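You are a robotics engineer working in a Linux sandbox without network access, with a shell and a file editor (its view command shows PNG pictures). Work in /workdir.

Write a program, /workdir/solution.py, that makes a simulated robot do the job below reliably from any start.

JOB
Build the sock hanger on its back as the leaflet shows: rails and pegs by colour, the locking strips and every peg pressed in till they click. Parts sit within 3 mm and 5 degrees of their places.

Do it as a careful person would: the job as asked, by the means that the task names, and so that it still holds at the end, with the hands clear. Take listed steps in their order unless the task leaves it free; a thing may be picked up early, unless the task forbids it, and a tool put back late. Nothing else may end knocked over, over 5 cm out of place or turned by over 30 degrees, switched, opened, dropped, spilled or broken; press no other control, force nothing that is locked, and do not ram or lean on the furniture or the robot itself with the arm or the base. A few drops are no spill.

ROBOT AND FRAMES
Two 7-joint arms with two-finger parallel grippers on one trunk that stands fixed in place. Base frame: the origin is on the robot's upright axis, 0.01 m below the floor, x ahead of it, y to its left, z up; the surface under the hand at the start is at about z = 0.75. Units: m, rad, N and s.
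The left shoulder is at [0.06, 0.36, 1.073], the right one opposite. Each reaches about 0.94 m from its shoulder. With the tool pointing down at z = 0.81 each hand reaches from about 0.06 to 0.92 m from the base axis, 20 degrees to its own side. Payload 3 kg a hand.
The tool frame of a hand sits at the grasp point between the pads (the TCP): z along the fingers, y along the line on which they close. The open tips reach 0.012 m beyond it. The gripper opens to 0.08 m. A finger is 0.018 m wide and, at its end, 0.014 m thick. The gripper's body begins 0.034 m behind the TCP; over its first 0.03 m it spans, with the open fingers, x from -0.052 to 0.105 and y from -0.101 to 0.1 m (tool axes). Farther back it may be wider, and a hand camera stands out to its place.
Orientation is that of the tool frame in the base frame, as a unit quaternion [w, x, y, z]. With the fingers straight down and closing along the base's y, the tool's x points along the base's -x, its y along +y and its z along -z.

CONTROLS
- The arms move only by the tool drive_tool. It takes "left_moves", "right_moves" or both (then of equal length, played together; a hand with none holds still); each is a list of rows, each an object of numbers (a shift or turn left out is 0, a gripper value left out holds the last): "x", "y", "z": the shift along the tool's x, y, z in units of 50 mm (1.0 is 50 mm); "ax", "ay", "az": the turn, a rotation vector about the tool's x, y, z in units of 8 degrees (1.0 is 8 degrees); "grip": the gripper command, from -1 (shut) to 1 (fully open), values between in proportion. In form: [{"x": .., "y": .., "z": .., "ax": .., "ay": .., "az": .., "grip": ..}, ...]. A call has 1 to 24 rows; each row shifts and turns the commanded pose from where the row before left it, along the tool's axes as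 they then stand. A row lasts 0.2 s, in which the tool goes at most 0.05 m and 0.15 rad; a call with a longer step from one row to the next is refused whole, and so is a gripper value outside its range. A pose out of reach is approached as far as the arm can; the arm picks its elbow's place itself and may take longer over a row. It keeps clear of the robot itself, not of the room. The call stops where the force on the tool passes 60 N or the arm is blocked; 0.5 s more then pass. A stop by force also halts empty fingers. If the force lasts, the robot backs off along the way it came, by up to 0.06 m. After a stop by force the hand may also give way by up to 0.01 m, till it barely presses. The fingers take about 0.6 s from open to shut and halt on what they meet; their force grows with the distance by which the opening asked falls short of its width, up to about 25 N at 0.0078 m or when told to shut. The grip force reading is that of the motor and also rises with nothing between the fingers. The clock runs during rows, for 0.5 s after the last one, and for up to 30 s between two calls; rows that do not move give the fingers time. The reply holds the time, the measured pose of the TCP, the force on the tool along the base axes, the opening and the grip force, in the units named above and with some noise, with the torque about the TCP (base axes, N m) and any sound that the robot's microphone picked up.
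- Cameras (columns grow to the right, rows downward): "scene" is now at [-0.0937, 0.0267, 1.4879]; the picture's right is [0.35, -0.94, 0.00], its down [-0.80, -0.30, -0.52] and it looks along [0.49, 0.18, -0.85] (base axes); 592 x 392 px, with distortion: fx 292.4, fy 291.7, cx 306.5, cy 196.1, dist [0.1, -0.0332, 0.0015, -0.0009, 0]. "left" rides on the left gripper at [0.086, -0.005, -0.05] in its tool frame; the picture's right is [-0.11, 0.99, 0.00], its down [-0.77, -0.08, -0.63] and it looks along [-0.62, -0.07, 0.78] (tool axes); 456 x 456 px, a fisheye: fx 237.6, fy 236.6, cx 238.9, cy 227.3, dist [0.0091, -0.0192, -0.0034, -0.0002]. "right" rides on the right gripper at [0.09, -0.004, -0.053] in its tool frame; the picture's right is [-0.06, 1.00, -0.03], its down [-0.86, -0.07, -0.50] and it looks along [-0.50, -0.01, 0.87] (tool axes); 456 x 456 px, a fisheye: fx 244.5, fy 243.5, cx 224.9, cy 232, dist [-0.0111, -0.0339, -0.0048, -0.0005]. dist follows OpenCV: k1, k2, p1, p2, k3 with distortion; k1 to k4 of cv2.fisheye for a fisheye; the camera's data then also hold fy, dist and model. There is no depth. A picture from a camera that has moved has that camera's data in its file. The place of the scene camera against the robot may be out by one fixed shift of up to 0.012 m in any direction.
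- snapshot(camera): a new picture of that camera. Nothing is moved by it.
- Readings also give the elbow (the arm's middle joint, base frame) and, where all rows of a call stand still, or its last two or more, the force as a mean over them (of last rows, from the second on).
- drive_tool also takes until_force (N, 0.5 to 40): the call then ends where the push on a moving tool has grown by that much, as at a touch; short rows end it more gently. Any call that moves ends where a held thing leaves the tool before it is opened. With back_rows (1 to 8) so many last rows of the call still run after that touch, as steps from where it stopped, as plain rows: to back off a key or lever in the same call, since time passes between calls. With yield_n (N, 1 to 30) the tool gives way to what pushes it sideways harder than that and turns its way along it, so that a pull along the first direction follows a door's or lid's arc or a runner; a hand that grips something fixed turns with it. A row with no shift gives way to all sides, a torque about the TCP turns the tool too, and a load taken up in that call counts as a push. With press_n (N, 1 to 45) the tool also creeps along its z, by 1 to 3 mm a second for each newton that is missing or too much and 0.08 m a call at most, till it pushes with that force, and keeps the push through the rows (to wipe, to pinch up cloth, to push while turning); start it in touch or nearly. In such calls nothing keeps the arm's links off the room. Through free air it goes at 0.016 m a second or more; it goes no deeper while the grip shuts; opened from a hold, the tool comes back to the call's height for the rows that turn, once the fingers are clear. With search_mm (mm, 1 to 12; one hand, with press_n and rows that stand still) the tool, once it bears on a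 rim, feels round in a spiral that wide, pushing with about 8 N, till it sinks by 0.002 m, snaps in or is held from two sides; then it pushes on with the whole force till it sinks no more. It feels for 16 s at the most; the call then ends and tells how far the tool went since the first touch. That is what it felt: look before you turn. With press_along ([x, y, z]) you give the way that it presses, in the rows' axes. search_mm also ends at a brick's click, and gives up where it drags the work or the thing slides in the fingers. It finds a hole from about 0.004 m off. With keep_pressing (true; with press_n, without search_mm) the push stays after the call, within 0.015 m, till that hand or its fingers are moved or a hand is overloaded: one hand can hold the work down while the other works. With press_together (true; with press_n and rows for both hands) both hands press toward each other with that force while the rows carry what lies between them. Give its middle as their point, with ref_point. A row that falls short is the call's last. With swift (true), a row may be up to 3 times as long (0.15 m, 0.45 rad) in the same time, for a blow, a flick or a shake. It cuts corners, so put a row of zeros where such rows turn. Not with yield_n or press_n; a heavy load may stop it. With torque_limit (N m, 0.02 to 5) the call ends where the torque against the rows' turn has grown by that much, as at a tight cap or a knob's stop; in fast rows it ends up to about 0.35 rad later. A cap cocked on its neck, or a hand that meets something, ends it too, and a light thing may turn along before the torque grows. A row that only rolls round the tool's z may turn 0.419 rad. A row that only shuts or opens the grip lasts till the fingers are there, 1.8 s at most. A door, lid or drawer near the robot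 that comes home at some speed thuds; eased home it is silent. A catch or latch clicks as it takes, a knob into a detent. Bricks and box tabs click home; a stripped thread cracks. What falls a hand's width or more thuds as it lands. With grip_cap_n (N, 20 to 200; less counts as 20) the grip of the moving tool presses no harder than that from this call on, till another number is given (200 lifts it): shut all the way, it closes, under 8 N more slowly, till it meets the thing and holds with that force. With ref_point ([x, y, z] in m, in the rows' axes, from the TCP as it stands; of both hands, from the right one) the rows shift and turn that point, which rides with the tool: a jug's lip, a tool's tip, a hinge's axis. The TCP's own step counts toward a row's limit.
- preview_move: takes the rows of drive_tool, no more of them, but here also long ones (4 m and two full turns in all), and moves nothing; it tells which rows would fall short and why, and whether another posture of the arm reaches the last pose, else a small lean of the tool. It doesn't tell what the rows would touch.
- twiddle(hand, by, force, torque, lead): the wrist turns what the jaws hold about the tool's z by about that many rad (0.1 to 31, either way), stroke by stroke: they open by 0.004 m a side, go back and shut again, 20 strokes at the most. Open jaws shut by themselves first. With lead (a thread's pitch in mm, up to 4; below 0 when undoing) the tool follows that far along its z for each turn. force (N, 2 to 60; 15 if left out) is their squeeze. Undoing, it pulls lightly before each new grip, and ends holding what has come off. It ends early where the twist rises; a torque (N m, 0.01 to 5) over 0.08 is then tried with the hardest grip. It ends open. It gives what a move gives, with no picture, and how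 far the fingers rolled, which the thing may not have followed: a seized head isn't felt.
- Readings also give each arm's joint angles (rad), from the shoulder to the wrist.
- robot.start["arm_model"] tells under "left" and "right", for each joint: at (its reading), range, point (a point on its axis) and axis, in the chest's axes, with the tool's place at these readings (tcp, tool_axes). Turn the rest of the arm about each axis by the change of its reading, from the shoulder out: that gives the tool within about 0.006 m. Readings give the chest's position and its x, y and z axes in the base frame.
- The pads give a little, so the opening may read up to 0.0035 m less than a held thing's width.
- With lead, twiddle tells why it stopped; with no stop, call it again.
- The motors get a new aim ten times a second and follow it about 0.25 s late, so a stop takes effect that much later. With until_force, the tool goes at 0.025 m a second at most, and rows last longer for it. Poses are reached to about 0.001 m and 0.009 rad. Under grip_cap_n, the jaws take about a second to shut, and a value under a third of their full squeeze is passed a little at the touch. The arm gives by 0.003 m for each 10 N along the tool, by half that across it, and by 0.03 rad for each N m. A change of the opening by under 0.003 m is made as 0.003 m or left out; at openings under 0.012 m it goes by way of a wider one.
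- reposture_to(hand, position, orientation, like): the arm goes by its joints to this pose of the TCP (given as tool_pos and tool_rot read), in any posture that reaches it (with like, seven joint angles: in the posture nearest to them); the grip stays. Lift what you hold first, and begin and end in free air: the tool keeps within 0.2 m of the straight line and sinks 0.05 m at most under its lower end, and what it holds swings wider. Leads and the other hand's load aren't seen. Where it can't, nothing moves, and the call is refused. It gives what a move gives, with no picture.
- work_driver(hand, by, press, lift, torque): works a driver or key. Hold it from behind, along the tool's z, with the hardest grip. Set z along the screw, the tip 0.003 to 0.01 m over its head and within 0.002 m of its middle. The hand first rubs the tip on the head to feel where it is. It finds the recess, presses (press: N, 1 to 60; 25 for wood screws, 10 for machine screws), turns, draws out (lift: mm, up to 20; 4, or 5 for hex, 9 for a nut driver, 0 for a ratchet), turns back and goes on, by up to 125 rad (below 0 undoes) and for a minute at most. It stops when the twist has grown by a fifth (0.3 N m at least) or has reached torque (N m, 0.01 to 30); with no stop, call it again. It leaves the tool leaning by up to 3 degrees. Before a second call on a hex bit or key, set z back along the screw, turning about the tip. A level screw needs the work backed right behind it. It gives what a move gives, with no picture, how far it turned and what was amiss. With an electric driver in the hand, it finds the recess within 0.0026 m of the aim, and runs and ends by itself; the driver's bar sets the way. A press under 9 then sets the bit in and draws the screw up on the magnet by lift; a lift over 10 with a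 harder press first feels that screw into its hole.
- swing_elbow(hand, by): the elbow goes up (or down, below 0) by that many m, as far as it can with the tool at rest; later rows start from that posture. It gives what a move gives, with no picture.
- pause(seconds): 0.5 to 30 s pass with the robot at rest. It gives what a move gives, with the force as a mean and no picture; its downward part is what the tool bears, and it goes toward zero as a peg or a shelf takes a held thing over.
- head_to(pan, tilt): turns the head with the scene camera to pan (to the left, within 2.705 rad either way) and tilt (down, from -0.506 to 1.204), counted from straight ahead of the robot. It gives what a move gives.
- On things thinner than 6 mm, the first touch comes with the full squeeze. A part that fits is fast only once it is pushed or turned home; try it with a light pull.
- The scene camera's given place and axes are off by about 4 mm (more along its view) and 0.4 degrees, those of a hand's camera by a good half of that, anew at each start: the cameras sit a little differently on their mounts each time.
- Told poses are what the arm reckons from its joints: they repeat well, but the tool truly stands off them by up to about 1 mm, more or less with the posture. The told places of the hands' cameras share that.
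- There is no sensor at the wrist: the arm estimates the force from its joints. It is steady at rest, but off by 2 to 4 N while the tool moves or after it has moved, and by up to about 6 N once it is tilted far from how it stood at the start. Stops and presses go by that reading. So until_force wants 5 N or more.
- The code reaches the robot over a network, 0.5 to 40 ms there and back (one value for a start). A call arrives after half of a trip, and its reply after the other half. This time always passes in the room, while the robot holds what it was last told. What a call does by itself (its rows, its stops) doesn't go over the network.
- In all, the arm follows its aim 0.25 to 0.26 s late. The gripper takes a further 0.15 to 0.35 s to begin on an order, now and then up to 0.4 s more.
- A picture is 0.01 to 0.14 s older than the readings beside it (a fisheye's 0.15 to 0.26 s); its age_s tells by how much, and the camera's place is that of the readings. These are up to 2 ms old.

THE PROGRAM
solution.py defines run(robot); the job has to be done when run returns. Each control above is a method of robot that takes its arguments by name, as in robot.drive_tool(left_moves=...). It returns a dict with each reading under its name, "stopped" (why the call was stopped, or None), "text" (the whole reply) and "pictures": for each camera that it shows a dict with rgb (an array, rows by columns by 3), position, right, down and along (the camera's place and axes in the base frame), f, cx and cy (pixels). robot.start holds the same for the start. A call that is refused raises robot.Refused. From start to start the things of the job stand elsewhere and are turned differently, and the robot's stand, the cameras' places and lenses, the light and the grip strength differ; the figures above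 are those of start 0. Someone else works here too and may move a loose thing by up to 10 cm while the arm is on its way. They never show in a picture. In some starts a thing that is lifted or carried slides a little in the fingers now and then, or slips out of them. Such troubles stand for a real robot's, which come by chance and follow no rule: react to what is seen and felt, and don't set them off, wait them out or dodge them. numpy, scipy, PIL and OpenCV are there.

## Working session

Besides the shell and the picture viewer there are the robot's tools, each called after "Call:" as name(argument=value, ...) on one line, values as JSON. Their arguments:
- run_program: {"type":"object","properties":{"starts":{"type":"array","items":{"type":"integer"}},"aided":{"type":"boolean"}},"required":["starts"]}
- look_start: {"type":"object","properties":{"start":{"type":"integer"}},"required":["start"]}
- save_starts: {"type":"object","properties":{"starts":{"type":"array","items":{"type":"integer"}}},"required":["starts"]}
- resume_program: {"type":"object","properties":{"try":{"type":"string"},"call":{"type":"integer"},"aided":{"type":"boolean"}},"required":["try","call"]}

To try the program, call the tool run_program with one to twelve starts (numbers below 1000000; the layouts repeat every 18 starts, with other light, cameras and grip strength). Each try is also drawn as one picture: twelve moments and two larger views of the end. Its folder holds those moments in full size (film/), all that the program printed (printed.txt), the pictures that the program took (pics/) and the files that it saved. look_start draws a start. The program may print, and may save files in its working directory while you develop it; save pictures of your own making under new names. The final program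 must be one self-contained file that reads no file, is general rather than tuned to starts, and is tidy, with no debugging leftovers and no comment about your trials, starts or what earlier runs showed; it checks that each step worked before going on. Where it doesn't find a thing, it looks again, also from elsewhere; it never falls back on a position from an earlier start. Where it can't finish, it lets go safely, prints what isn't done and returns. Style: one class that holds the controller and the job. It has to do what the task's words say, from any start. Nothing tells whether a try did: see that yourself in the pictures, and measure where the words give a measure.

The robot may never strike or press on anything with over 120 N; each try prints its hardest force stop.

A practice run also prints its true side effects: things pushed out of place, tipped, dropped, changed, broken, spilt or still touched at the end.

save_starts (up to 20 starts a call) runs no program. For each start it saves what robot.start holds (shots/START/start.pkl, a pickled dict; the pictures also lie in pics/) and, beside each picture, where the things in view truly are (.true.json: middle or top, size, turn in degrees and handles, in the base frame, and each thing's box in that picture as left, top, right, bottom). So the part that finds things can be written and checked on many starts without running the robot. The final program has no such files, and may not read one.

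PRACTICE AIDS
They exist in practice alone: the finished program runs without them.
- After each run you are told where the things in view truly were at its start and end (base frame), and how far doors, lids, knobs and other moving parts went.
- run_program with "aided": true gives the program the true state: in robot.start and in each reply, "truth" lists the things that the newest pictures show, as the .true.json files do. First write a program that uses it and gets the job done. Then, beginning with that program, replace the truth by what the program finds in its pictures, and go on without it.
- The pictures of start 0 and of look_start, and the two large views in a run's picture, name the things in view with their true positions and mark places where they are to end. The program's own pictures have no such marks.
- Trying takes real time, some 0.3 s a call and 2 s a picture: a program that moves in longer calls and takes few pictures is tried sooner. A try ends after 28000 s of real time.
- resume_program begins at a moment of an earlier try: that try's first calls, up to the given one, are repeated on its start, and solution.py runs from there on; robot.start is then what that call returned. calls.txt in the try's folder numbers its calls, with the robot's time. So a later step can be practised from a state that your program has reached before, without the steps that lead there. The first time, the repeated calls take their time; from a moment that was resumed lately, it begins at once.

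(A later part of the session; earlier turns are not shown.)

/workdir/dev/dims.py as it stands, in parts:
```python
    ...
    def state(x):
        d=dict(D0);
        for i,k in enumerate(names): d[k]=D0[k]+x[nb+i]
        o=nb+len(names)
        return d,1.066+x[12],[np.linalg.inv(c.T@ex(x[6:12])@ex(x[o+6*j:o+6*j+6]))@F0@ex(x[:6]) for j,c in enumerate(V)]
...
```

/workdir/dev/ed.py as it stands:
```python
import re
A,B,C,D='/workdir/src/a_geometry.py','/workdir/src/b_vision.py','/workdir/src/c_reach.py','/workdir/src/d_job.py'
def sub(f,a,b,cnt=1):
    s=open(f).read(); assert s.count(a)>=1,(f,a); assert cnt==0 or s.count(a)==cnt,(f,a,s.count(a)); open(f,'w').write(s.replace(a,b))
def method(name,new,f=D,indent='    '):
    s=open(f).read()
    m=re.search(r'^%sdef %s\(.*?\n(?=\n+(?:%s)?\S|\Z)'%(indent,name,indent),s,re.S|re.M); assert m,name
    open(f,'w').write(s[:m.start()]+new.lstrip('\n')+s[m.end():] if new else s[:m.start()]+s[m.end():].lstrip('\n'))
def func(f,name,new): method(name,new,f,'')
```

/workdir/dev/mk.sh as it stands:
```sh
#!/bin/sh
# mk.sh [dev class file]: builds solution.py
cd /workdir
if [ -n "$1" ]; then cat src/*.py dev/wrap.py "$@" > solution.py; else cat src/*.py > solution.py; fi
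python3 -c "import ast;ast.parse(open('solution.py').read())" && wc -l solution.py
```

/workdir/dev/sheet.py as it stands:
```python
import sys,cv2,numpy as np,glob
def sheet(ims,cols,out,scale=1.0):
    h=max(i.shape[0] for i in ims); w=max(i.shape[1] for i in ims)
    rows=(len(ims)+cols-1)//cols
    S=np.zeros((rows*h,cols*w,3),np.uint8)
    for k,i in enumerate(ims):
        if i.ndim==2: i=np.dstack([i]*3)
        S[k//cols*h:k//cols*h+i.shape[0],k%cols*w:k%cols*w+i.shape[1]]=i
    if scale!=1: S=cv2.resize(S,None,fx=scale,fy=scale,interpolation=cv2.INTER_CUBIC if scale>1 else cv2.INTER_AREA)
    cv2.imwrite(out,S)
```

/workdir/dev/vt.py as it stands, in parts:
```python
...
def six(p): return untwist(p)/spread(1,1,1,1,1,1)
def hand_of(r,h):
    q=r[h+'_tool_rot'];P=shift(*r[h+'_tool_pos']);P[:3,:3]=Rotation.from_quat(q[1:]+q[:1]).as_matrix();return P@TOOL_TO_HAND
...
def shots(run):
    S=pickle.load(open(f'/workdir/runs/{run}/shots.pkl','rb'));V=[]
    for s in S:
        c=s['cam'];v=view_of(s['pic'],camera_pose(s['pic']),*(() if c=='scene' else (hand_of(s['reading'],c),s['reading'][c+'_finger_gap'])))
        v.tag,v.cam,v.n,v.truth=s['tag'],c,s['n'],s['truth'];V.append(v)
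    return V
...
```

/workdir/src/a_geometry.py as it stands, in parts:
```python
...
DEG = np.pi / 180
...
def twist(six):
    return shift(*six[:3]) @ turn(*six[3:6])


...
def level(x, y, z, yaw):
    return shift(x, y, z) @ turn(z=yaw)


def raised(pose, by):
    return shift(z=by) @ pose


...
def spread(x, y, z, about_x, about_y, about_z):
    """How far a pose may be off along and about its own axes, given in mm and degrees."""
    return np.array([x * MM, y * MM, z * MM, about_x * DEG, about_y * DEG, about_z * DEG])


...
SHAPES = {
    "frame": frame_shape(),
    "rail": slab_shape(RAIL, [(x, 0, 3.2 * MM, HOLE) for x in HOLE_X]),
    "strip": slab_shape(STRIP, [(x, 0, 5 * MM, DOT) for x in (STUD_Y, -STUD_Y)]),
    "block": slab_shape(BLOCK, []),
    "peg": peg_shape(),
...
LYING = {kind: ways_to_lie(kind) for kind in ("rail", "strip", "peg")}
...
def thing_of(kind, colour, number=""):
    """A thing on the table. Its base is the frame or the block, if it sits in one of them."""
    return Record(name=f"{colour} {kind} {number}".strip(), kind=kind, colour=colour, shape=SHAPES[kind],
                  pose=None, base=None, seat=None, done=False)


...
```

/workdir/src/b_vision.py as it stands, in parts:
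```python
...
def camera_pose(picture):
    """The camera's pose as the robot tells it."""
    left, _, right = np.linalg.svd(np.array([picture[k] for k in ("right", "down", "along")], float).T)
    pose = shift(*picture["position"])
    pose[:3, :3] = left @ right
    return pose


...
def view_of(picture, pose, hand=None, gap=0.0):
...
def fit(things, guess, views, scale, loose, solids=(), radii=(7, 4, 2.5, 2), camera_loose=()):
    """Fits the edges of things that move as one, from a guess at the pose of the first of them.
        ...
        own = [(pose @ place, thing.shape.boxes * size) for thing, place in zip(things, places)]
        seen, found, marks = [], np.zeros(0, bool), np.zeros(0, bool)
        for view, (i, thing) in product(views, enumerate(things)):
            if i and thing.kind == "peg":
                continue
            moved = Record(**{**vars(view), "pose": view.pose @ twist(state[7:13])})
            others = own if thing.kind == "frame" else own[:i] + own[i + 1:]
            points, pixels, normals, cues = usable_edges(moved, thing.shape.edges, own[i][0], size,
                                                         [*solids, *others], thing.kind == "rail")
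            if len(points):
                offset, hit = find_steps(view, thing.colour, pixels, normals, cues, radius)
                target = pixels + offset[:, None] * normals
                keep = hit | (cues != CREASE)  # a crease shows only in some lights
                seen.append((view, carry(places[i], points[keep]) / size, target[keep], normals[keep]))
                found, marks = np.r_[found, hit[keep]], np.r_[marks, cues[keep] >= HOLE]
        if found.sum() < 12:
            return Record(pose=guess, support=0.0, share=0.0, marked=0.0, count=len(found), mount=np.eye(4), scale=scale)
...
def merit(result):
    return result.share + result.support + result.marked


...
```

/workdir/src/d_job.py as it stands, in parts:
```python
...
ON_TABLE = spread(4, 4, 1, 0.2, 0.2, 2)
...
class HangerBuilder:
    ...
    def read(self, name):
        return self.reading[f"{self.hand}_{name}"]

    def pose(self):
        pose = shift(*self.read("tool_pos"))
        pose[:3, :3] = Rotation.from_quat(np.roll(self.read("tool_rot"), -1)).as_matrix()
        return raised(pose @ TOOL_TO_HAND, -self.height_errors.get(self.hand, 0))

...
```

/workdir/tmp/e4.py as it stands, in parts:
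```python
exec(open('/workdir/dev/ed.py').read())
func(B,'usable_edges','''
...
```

```bash
cd /workdir && cat > tmp/mkbar.py <<'E'
exec(open('/workdir/dev/vt.py').read())
import os,re
out=[];blk=[]
for d in sorted(glob.glob('/workdir/runs/0[23]*_start*')):
    run=os.path.basename(d)
    if run<'024' or not os.path.exists(d+'/shots.pkl'): continue
    st=pickle.load(open(d+'/state.pkl','rb'));S=pickle.load(open(d+'/shots.pkl','rb'))
    base=dict(run=run,scale=st['scale'],table=st['table'],mounts=st['mounts'],err=st.get('height_errors',{}))
    n=0;name=None
    for l in open(d+'/trace.txt'):
        if l[0].isdigit(): n=int(l.split()[0])
        if l.startswith('-- LOST'): name=l[8:].strip()
        m=re.match(r'   found (\d) \[(.*)\]',l)
        if m and 'peg' not in name:
            out.append(dict(base,name=name,face=int(m[1]),pose=twist(np.array(m[2].split(),float)*spread(1,1,1,1,1,1)),shots=[s for s in S if s['n']<=n and s['cam']!='scene'][-3:]))
    blk+=[dict(base,shots=[s]) for s in S if s['tag'].startswith('take') and 'peg' in s['tag'] and s['cam']!='scene'][:8:3]
pickle.dump((out,blk),open('/workdir/tmp/bars.pkl','wb'));print(len(out),len(blk))
E
python3 tmp/mkbar.py; cat > tmp/barfit.py <<'E'
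exec(open('/workdir/dev/vt.py').read())
R,K=pickle.load(open('/workdir/tmp/bars.pkl','rb'))
_u=usable_edges;CR=[False]
def usable_edges(*a): return _u(*a[:5],CR[0])
def views(r): return [view_of(s['pic'],raised(camera_pose(s['pic'])@r['mounts'][s['cam']],-r['err'].get(s['cam'],0)),hand_of(s['reading'],s['cam']),s['reading'][s['cam']+'_finger_gap']) for s in r['shots']]
for r in R:
    V=views(r);c,k=r['name'].split()[:2];o=[]
    T=[t['tilt'] for s in r['shots'] for t in s['truth'] or [] if t['name']==r['name']]
    for CR[0] in (False,True):
        o.append(np.array([max(merit(fit([Record(**{**vars(thing_of(k,c)),'shape':sh})],r['pose'],V,r['scale'],lo,(),(12,8,5,3,2,2))) for lo in (spread(6,6,.7,.3,.3,8),spread(6,6,6,6,6,8))) for sh in LYING[k]]))
    print(r['run'],r['name'],r['face'],T[:1],*o,'' if o[0].argmax()==o[1].argmax()==r['face'] else '<<<')
X=[]
for r in K:
    V=views(r);T=[t for t in r['shots'][0]['truth'] if 'peg' in t['name']]
    sol=[(level(*t['centre'][:2],r['table']+.0073,(t['yaw']+90)*DEG),SHAPES['peg'].boxes*r['scale']) for t in T]
    st=pickle.load(open('/workdir/runs/%s/state.pkl'%r['run'],'rb'));b=st['block'];b.shape=SHAPES['block'];o=[]
    for CR[0] in (False,True):
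        f=fit([b],b.pose,V,r['scale'],ON_TABLE,sol);o+=[*six(inv(V[0].hand)@f.pose)[:2]-six(inv(V[0].hand)@b.pose)[:2],(f.pose[2,3]-r['table'])*1e3,f.support]
    X.append(o)
X=np.array(X);X=X[X[:,3]>.3];print(len(X),X.mean(0),X.std(0),np.sort(X[:,3])[:5],np.sort(X[:,7])[:5],abs(X[:,:3]-X[:,4:7]).max(0))
E
python3 tmp/barfit.py
```

```text
36 111
025_start67 yellow rail 0 [0] [2.45 1.43 1.65 1.67] [2.53 1.58 1.67 1.77] 
027_start72 green rail 0 [0] [2.49 1.43 1.12 1.81] [2.52 1.67 1.29 1.84] 
027_start72 yellow rail 1 [90] [0.73 2.   1.42 1.16] [0.7  2.   1.42 1.09] 
027_start72 yellow rail 2 [90] [0.77 1.48 1.74 1.35] [0.74 1.47 1.74 1.36] 
027_start72 pink rail 2 [90] [0.75 1.43 1.43 1.34] [0.67 1.44 1.45 1.27] <<<
027_start72 pink rail 0 [0] [2.65 1.17 0.96 1.95] [2.65 1.36 1.06 1.95] 
027_start72 orange strip 1 0 [] [2.44 1.03 0.77 1.7 ] [2.46 0.69 0.34 1.74] 
027_start72 orange strip 2 0 [] [2.11 1.36 0.91 1.46] [2.3  1.38 0.96 1.58] 
027_start73 green rail 0 [4] [2.38 1.38 1.61 1.67] [2.42 1.48 1.7  1.75] 
027_start73 yellow rail 0 [5] [2.42 1.43 1.63 1.41] [2.43 1.49 1.66 1.39] 
027_start73 blue rail 2 [93] [0.7  1.64 1.7  1.28] [0.74 1.66 1.72 1.32] 
027_start73 pink rail 2 [90] [0.63 1.32 1.74 1.13] [0.73 1.35 1.8  1.36] 
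027_start73 orange strip 1 0 [] [2.17 0.88 0.8  1.55] [2.26 1.23 0.83 1.51] 
027_start74 green rail 0 [0] [2.13 0.78 0.83 1.32] [2.23 1.19 1.03 1.47] 
027_start74 blue rail 3 [] [0.82 0.91 0.96 1.59] [0.86 1.58 1.56 1.69] 
027_start74 blue rail 3 [] [0.76 0.93 0.97 1.52] [0.77 1.09 1.   1.57] 
027_start74 blue rail 0 [0] [2.42 1.09 1.3  1.74] [2.45 1.02 1.13 1.76] 
027_start74 pink rail 0 [16] [2.58 1.14 1.34 1.84] [2.67 1.3  1.65 1.93] 
027_start74 yellow rail 3 [75] [0.91 1.59 1.33 1.71] [0.9  1.87 1.68 1.69] <<<
027_start74 orange strip 2 0 [] [2.32 0.82 0.71 1.56] [2.37 1.37 1.04 1.63] 
027_start75 yellow rail 0 [0] [2.53 1.56 1.88 1.75] [2.55 1.57 1.92 1.75] 
027_start75 green rail 2 [90] [0.85 1.44 1.5  1.61] [0.76 1.55 1.61 1.63] <<<
027_start75 pink rail 0 [20] [2.51 1.06 1.61 1.84] [2.5  1.06 1.61 1.83] 
027_start75 orange strip 2 3 [] [1.15 0.75 0.84 1.86] [1.12 0.74 1.09 1.87] 
028_start77 green rail 0 [0] [2.51 1.41 1.24 1.55] [2.39 1.42 1.24 1.64] 
030_start81 green rail 0 [0] [2.5  1.14 1.22 1.57] [2.4  1.65 1.51 1.64] 
031_start81 yellow rail 0 [0] [2.22 1.06 1.09 1.42] [2.31 1.35 1.17 1.55] 
031_start81 orange strip 2 0 [] [2.36 0.81 0.88 1.61] [2.59 1.17 1.22 1.63] 
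031_start82 green rail 0 [0] [2.3  1.15 1.15 1.57] [2.35 1.15 1.18 1.57] 
031_start83 green rail 0 [0] [2.11 0.94 0.9  1.3 ] [2.3  1.04 1.06 1.46] 
033_start90 blue rail 0 [0] [2.28 1.68 1.27 1.57] [2.31 1.74 1.33 1.32] 
033_start91 pink rail 0 [0] [2.24 1.35 1.52 1.39] [2.31 1.39 1.58 1.43] 
035_start89 pink rail 0 [0] [2.28 0.96 0.97 1.6 ] [2.34 1.29 1.01 1.61] 
035_start92 green rail 0 [0] [2.2  0.83 0.79 1.46] [2.27 1.11 0.96 1.48] 
035_start95 green rail 1 [90] [0.73 1.69 1.65 1.37] [0.79 1.7  1.64 1.42] 
035_start96 orange strip 2 0 [] [2.17 0.88 0.73 1.49] [2.25 0.82 0.63 1.48] 
106 [-0.02 -0.07  0.42  0.86 -0.18 -0.1   0.41  0.86] [1.37 1.33 0.59 0.11 1.24 1.3  0.57 0.12] [0.37 0.54 0.6  0.63 0.66] [0.48 0.49 0.5  0.54 0.54] [6.86 2.19 1.99]
```

```bash
cd /workdir && python3 - <<'E'
exec(open('/workdir/dev/ed.py').read())
sub(B,'[*solids, *others], thing.kind == "rail")','[*solids, *others], thing.kind in ("rail", "strip"))')
E
rm -f tmp/rails.pkl; cp -r src tmp/src_v8; sh dev/mk.sh dev/x_log.py
```

```text
1760 solution.py
```

Call:
run_program(starts=[94,97,98,99,154,155], aided=true)

```text
start 94: the program ran to its end; ended at 977 s after 504 calls; force stops 0; side effects: none; picture: runs/036_start94/film.png
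truly, at the start (base frame, m): hanger frame middle [0.512, -0.148, 0.747], turned -109.0 degrees; blue rail middle [0.538, 0.12, 0.74], turned -113.0 degrees; yellow rail middle [0.663, 0.331, 0.74], turned -74.0 degrees; green rail middle [0.646, -0.01, 0.74], turned 75.0 degrees; pink rail middle [0.55, 0.195, 0.74], turned 66.0 degrees; blue swivel peg middle [0.474, -0.432, 0.775], turned -124.0 degrees; blue swivel peg middle [0.483, -0.361, 0.775], turned -28.0 degrees; blue swivel peg middle [0.465, -0.503, 0.775], turned -1.0 degrees; yellow swivel peg middle [0.514, -0.405, 0.775], turned 140.0 degrees; yellow swivel peg middle [0.365, -0.444, 0.775], turned 111.0 degrees; yellow swivel peg middle [0.435, -0.46, 0.775], turned 14.0 degrees; green swivel peg middle [0.444, -0.389, 0.775], turned -114.0 degrees; green swivel peg middle [0.544, -0.448, 0.775], turned 139.0 degrees; green swivel peg middle [0.404, -0.416, 0.775], turned 12.0 degrees; pink swivel peg middle [0.425, -0.531, 0.775], turned -73.0 degrees; pink swivel peg middle [0.505, -0.476, 0.775], turned 121.0 degrees
truly, at the end (base frame, m): hanger frame middle [0.509, -0.148, 0.747], turned -110.0 degrees; blue rail middle [0.544, -0.05, 0.748], turned -110.0 degrees; yellow rail middle [0.521, -0.115, 0.748], turned 70.0 degrees; green rail middle [0.497, -0.18, 0.748], turned 70.0 degrees; pink rail middle [0.473, -0.246, 0.748], turned 70.0 degrees; blue swivel peg middle [0.497, -0.033, 0.78], turned -110.0 degrees; blue swivel peg middle [0.544, -0.05, 0.78], turned -110.0 degrees; blue swivel peg middle [0.591, -0.067, 0.781], turned 71.0 degrees; yellow swivel peg middle [0.568, -0.132, 0.78], turned 70.0 degrees; yellow swivel peg middle [0.521, -0.115, 0.781], turned 70.0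 degrees; yellow swivel peg middle [0.473, -0.098, 0.78], turned 70.0 degrees; green swivel peg middle [0.544, -0.197, 0.78], turned -110.0 degrees; green swivel peg middle [0.497, -0.18, 0.781], turned 71.0 degrees; green swivel peg middle [0.45, -0.164, 0.781], turned 70.0 degrees; pink swivel peg middle [0.52, -0.263, 0.78], turned -110.0 degrees; pink swivel peg middle [0.473, -0.246, 0.78], turned 70.0 degrees
The sock hanger is built.
s0.964 G33  yRl<OUT@59>(LOST@59)(face 1 t0 z-1)<OUT@72>l(LOST@72)(face 2 t0 z-1)l<OUT@86>(hand over failed@88)(LOST@88)(face 1 t8 z8)lH. gRr. bRr. pRr. oSr! oSr! bPr{slid@242 -3 -1 t0}.s-2! bPrs-2! bPr! | yPr{slid@314 -3 0 t0}! yPrs-2! yPr! |/0.3:1 sh0.44 gPr! gPr.! gPr{slid@422 -3 0 t0}! | pPr! pPr! pPr! | tilts

start 97: the program ran to its end; ended at 1459 s after 801 calls; force stops 0; side effects: none; picture: runs/036_start97/film.png
truly, at the start (base frame, m): hanger frame middle [0.63, 0.185, 0.759], turned -83.0 degrees; blue rail middle [0.502, 0.457, 0.753], turned -55.0 degrees; yellow rail middle [0.452, 0.148, 0.753], turned 11.0 degrees; green rail middle [0.68, 0.374, 0.753], turned -66.0 degrees; pink rail middle [0.481, 0.346, 0.753], turned -82.0 degrees; blue swivel peg middle [0.714, -0.077, 0.786], turned 40.0 degrees; blue swivel peg middle [0.709, -0.007, 0.786], turned -24.0 degrees; blue swivel peg middle [0.788, -0.135, 0.786], turned 177.0 degrees; yellow swivel peg middle [0.677, -0.048, 0.786], turned -50.0 degrees; yellow swivel peg middle [0.682, -0.117, 0.786], turned -141.0 degrees; yellow swivel peg middle [0.746, -0.036, 0.786], turned -12.0 degrees; green swivel peg middle [0.751, -0.106, 0.786], turned -124.0 degrees; green swivel peg middle [0.82, -0.094, 0.786], turned 5.0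 degrees; green swivel peg middle [0.645, -0.088, 0.786], turned -74.0 degrees; pink swivel peg middle [0.756, -0.175, 0.786], turned 170.0 degrees; pink swivel peg middle [0.719, -0.146, 0.786], turned -158.0 degrees
truly, at the end (base frame, m): hanger frame middle [0.623, 0.186, 0.759], turned -83.0 degrees; blue rail middle [0.612, 0.286, 0.76], turned -83.0 degrees; yellow rail middle [0.619, 0.22, 0.76], turned 97.0 degrees; green rail middle [0.628, 0.152, 0.76], turned -83.0 degrees; pink rail middle [0.635, 0.085, 0.76], turned -83.0 degrees; blue swivel peg middle [0.563, 0.281, 0.791], turned 96.0 degrees; blue swivel peg middle [0.612, 0.286, 0.792], turned 96.0 degrees; blue swivel peg middle [0.66, 0.292, 0.791], turned 96.0 degrees; yellow swivel peg middle [0.668, 0.225, 0.791], turned -83.0 degrees; yellow swivel peg middle [0.619, 0.22, 0.791], turned 97.0 degrees; yellow swivel peg middle [0.571, 0.214, 0.791], turned -84.0 degrees; green swivel peg middle [0.579, 0.146, 0.791], turned -83.0 degrees; green swivel peg middle [0.628, 0.152, 0.791], turned -83.0 degrees; green swivel peg middle [0.676, 0.158, 0.791], turned -84.0 degrees; pink swivel peg middle [0.586, 0.079, 0.792], turned 97.0 degrees; pink swivel peg middle [0.635, 0.085, 0.792], turned -84.0 degrees
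The sock hanger is built.
s0.938 G36  gRl. yRl. bRlw. pRl. oS(LOST@127)(face 0 t0 z0)?l<OUT@148>(LOST@148)(face 3 t0 z-0)lHH! oSl! bPls-3.s-2.! bPl.s-2! bPr.l^7.9@334f0.5! | yPl<OUT@374>(LOST@374)(face 1 t0 z-1)l(down@387)(LOST@391)(face 1 t0 z1)l{kick@419 z4 t1}Hs-4^-3.8@430f4.1.ls-2.! yPl! yPr! | gPr.s3.ls-3! gPr! gPr! | pPr! pPrs4^7.9@696f0.7s5^8.3@715s4.^5.2@750! pP{kick@768 z-11 t0}rs18f-11.8! | tilts

start 98: the program ran to its end; ended at 747 s after 457 calls; force stops 0; side effects: none; picture: runs/036_start98/film.png
truly, at the start (base frame, m): hanger frame middle [0.572, -0.08, 0.753], turned 78.0 degrees; blue rail middle [0.724, 0.249, 0.746], turned -120.0 degrees; yellow rail middle [0.589, 0.139, 0.746], turned -88.0 degrees; green rail middle [0.716, 0.392, 0.746], turned -157.0 degrees; pink rail middle [0.684, 0.218, 0.746], turned -120.0 degrees; blue swivel peg middle [0.545, -0.337, 0.781], turned -115.0 degrees; blue swivel peg middle [0.475, -0.426, 0.781], turned -90.0 degrees; blue swivel peg middle [0.591, -0.394, 0.781], turned -109.0 degrees; yellow swivel peg middle [0.552, -0.288, 0.781], turned -168.0 degrees; yellow swivel peg middle [0.583, -0.443, 0.781], turned -76.0 degrees; yellow swivel peg middle [0.599, -0.345, 0.781], turned 65.0 degrees; green swivel peg middle [0.537, -0.386, 0.781], turned -144.0 degrees; green swivel peg middle [0.606, -0.296, 0.781], turned -136.0 degrees; green swivel peg middle [0.498, -0.279, 0.781], turned -143.0 degrees; pink swivel peg middle [0.491, -0.328, 0.781], turned 129.0 degrees; pink swivel peg middle [0.483, -0.377, 0.781], turned 103.0 degrees
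truly, at the end (base frame, m): hanger frame middle [0.567, -0.082, 0.753], turned 79.0 degrees; blue rail middle [0.546, -0.187, 0.754], turned -101.0 degrees; yellow rail middle [0.56, -0.117, 0.754], turned -102.0 degrees; green rail middle [0.574, -0.047, 0.754], turned -101.0 degrees; pink rail middle [0.588, 0.023, 0.754], turned -102.0 degrees; blue swivel peg middle [0.495, -0.177, 0.787], turned -101.0 degrees; blue swivel peg middle [0.546, -0.187, 0.787], turned -101.0 degrees; blue swivel peg middle [0.597, -0.197, 0.787], turned -101.0 degrees; yellow swivel peg middle [0.509, -0.107, 0.787], turned 79.0 degrees; yellow swivel peg middle [0.56, -0.117, 0.787], turned -101.0 degrees; yellow swivel peg middle [0.61, -0.128, 0.788], turned 78.0 degrees; green swivel peg middle [0.523, -0.037, 0.788], turned 78.0 degrees; green swivel peg middle [0.574, -0.047, 0.787], turned -102.0 degrees; green swivel peg middle [0.624, -0.057, 0.787], turned -101.0 degrees; pink swivel peg middle [0.537, 0.034, 0.787], turned 78.0 degrees; pink swivel peg middle [0.588, 0.023, 0.787], turned 79.0 degrees
The sock hanger is built.
s0.991 G28  yRl. gRl. pRl. bRl[c15]. oSl! oSl(h -2 -0 p0)! bPr.! bPr! bPrs-2! | yPr.s2! yPr! yPr! | gPr! gPr{slid@350 0 3 t0}! gPr! | pPr! pPr.! pPr! | tilts

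start 99: the program ran to its end; ended at 1768 s after 500 calls; force stops 0; side effects: none; picture: runs/036_start99/film.png
truly, at the start (base frame, m): hanger frame middle [0.519, -0.018, 0.761], turned -90.0 degrees; blue rail middle [0.484, 0.348, 0.755], turned 116.0 degrees; yellow rail middle [0.63, 0.428, 0.755], turned 93.0 degrees; green rail middle [0.546, 0.185, 0.755], turned 97.0 degrees; pink rail middle [0.674, -0.019, 0.755], turned -180.0 degrees; blue swivel peg middle [0.683, -0.347, 0.789], turned -14.0 degrees; blue swivel peg middle [0.51, -0.314, 0.789], turned -152.0 degrees; blue swivel peg middle [0.607, -0.418, 0.789], turned 17.0 degrees; yellow swivel peg middle [0.645, -0.382, 0.789], turned -132.0 degrees; yellow swivel peg middle [0.581, -0.313, 0.789], turned -94.0 degrees; yellow swivel peg middle [0.548, -0.279, 0.789], turned 22.0 degrees; green swivel peg middle [0.543, -0.349, 0.789], turned -110.0 degrees; green swivel peg middle [0.575, -0.383, 0.789], turned -26.0 degrees; green swivel peg middle [0.651, -0.312, 0.789], turned -51.0 degrees; pink swivel peg middle [0.586, -0.243, 0.789], turned -146.0 degrees; pink swivel peg middle [0.619, -0.278, 0.789], turned -44.0 degrees
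truly, at the end (base frame, m): hanger frame middle [0.535, -0.029, 0.761], turned -90.0 degrees; blue rail middle [0.535, 0.073, 0.762], turned 90.0 degrees; yellow rail middle [0.535, 0.005, 0.762], turned 90.0 degrees; green rail middle [0.535, -0.063, 0.762], turned 90.0 degrees; pink rail middle [0.638, -0.074, 0.755], turned -180.0 degrees; blue swivel peg middle [0.683, -0.347, 0.789], turned -14.0 degrees; blue swivel peg middle [0.51, -0.314, 0.789], turned -152.0 degrees; blue swivel peg middle [0.607, -0.418, 0.789], turned 17.0 degrees; yellow swivel peg middle [0.645, -0.382, 0.789], turned -132.0 degrees; yellow swivel peg middle [0.581, -0.313, 0.789], turned -94.0 degrees; yellow swivel peg middle [0.548, -0.279, 0.789], turned 22.0 degrees; green swivel peg middle [0.543, -0.349, 0.789], turned -110.0 degrees; green swivel peg middle [0.575, -0.383, 0.789], turned -26.0 degrees; green swivel peg middle [0.651, -0.312, 0.789], turned -51.0 degrees; pink swivel peg middle [0.586, -0.243, 0.789], turned -146.0 degrees; pink swivel peg middle [0.619, -0.278, 0.789], turned -44.0 degrees
Stopped: the pink rail won't go home. Not put in: pink rail, orange strip, orange strip, blue peg, blue peg, blue peg, yellow peg, yellow peg, yellow peg, green peg, green peg, green peg, pink peg, pink peg, pink peg.
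s0.949 G35  yRl. gRl(h 0 -3 p-0). bRl. pR(LOST@105)(face 0 t0 z-0)?(LOST@125)(face 0 t0 z-0)?[c26](LOST@138)(face 0 t0 z-0)?[c26](LOST@151)(face 0 t0 z-0)?[c24](LOST@164)(face 0 t0 z-0)?[c23](LOST@177)(face 0 t0 z-0)?[c24](LOST@190)(face 0 t0 z-0)?[c25](LOST@203)(face 0 t0 z-0)?[c25](LOST@216)(face 0 t0 z-0)?[c25](LOST@229)(face 0 t0 z-1)?[c23](LOST@242)(face 0 t0 z-0)?[c21](LOST@255)(face 0 t0 z0)?[c25](LOST@268)(face 0 t0 z-0)?[c27](LOST@281)(face 0 t0 z0)?[c25](LOST@294)(face 0 t0 z-1)?[c26](LOST@307)(face 0 t0 z-0)?[c22](LOST@320)(face 0 t0 z-1)?[c26](LOST@333)(face 0 t0 z-1)?[c20](LOST@346)(face 0 t0 z-0)?[c21](LOST@359)(face 0 t0 z-0)?[c24](LOST@372)(face 0 t0 z-1)?[c24](LOST@385)(face 0 t0 z-1)?[c22](LOST@398)(face 0 t0 z-0)?[c22](LOST@411)(face 0 t0 z-0)?[c23](LOST@424)(face 0 t0 z-0)?[c23](LOST@437)(face 0 t0 z-1)?[c25](LOST@450)(face 0 t0 z-0)?[c19](LOST@463)(face 0 t0 z-0)?[c22](LOST@476)(face 0 t0 z-0)?[c22](LOST@489)(face 0 t0 z0)?[c22] tilts

start 154: the program ran to its end; ended at 872 s after 495 calls; force stops 0; side effects: none; picture: runs/036_start154/film.png
truly, at the start (base frame, m): hanger frame middle [0.597, 0.147, 0.745], turned -71.0 degrees; blue rail middle [0.527, 0.452, 0.739], turned -84.0 degrees; yellow rail middle [0.695, 0.55, 0.739], turned -171.0 degrees; green rail middle [0.554, 0.318, 0.739], turned 98.0 degrees; pink rail middle [0.632, 0.379, 0.739], turned -99.0 degrees; blue swivel peg middle [0.519, -0.25, 0.773], turned -171.0 degrees; blue swivel peg middle [0.518, -0.203, 0.773], turned -59.0 degrees; blue swivel peg middle [0.568, -0.153, 0.773], turned 169.0 degrees; yellow swivel peg middle [0.462, -0.109, 0.773], turned -75.0 degrees; yellow swivel peg middle [0.571, -0.248, 0.773], turned 16.0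 degrees; yellow swivel peg middle [0.515, -0.108, 0.773], turned -82.0 degrees; green swivel peg middle [0.516, -0.155, 0.773], turned -17.0 degrees; green swivel peg middle [0.567, -0.106, 0.773], turned -66.0 degrees; green swivel peg middle [0.467, -0.252, 0.773], turned 169.0 degrees; pink swivel peg middle [0.464, -0.157, 0.773], turned 98.0 degrees; pink swivel peg middle [0.465, -0.204, 0.773], turned -145.0 degrees
truly, at the end (base frame, m): hanger frame middle [0.59, 0.148, 0.745], turned -70.0 degrees; blue rail middle [0.555, 0.244, 0.747], turned -70.0 degrees; yellow rail middle [0.578, 0.18, 0.747], turned -70.0 degrees; green rail middle [0.601, 0.116, 0.747], turned 110.0 degrees; pink rail middle [0.624, 0.051, 0.747], turned -70.0 degrees; blue swivel peg middle [0.509, 0.228, 0.778], turned -71.0 degrees; blue swivel peg middle [0.555, 0.244, 0.778], turned -70.0 degrees; blue swivel peg middle [0.602, 0.261, 0.778], turned -71.0 degrees; yellow swivel peg middle [0.531, 0.163, 0.778], turned -70.0 degrees; yellow swivel peg middle [0.578, 0.18, 0.778], turned 109.0 degrees; yellow swivel peg middle [0.624, 0.196, 0.778], turned -70.0 degrees; green swivel peg middle [0.648, 0.133, 0.778], turned 110.0 degrees; green swivel peg middle [0.602, 0.116, 0.778], turned -70.0 degrees; green swivel peg middle [0.555, 0.099, 0.778], turned -70.0 degrees; pink swivel peg middle [0.578, 0.035, 0.779], turned 110.0 degrees; pink swivel peg middle [0.624, 0.051, 0.778], turned -70.0 degrees
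The sock hanger is built.
s0.946 G37  gRl. bR(LOST@75)(face 0 t0 z-0)?l. pRl. yRl{slid@136 1 -4 t4}w{slid@139 -1 6 t0}w. oSl! oSl(h 3 -1 p-1).P! bPl.s-2.s-2! bPl! bPls-2! | yPr! yPr! yPls3! | gPls-2! gPls-2.! gPl! | pPl! pPls4! pPls-2! | tilts

start 155: the program ran to its end; ended at 885 s after 577 calls; force stops 0; side effects: none; picture: runs/036_start155/film.png
truly, at the start (base frame, m): hanger frame middle [0.578, 0.101, 0.746], turned -76.0 degrees; blue rail middle [0.542, 0.551, 0.739], turned 90.0 degrees; yellow rail middle [0.448, 0.275, 0.739], turned -87.0 degrees; green rail middle [0.593, 0.33, 0.739], turned -96.0 degrees; pink rail middle [0.501, 0.385, 0.739], turned 80.0 degrees; blue swivel peg middle [0.748, -0.209, 0.774], turned -163.0 degrees; blue swivel peg middle [0.753, -0.305, 0.774], turned 125.0 degrees; blue swivel peg middle [0.693, -0.164, 0.774], turned 111.0 degrees; yellow swivel peg middle [0.7, -0.308, 0.774], turned 63.0 degrees; yellow swivel peg middle [0.64, -0.167, 0.774], turned -56.0 degrees; yellow swivel peg middle [0.643, -0.215, 0.774], turned 70.0 degrees; green swivel peg middle [0.75, -0.257, 0.774], turned -126.0 degrees; green swivel peg middle [0.745, -0.161, 0.774], turned 177.0 degrees; green swivel peg middle [0.695, -0.212, 0.774], turned 26.0 degrees; pink swivel peg middle [0.698, -0.26, 0.774], turned 21.0 degrees; pink swivel peg middle [0.645, -0.263, 0.774], turned 56.0 degrees
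truly, at the end (base frame, m): hanger frame middle [0.576, 0.092, 0.746], turned -76.0 degrees; blue rail middle [0.551, 0.192, 0.747], turned 104.0 degrees; yellow rail middle [0.568, 0.125, 0.747], turned -76.0 degrees; green rail middle [0.585, 0.058, 0.747], turned -76.0 degrees; pink rail middle [0.601, -0.009, 0.747], turned 104.0 degrees; blue swivel peg middle [0.6, 0.204, 0.779], turned -76.0 degrees; blue swivel peg middle [0.551, 0.192, 0.779], turned 104.0 degrees; blue swivel peg middle [0.503, 0.181, 0.779], turned 104.0 degrees; yellow swivel peg middle [0.519, 0.113, 0.779], turned 103.0 degrees; yellow swivel peg middle [0.568, 0.125, 0.779], turned -77.0 degrees; yellow swivel peg middle [0.616, 0.137, 0.779], turned 104.0 degrees; green swivel peg middle [0.536, 0.046, 0.779], turned -76.0 degrees; green swivel peg middle [0.585, 0.058, 0.779], turned 104.0 degrees; green swivel peg middle [0.633, 0.07, 0.779], turned 103.0 degrees; pink swivel peg middle [0.649, 0.003, 0.779], turned 104.0 degrees; pink swivel peg middle [0.601, -0.009, 0.779], turned 103.0 degrees
The sock hanger is built.
s0.953 G44  yRl. gRlww. bRlw. pRl. oSl.P! oSl.P! bPrs-2! bPr.! bPr! | yPr.! yPr.! yPr! | gPrs-3..! gPr{slid@423 -2 -1 t1}s-2.! gPrs-2! | pPr! pPr.! pP{kick@535 z1 t5}r! |/3.2:3. tilts
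```

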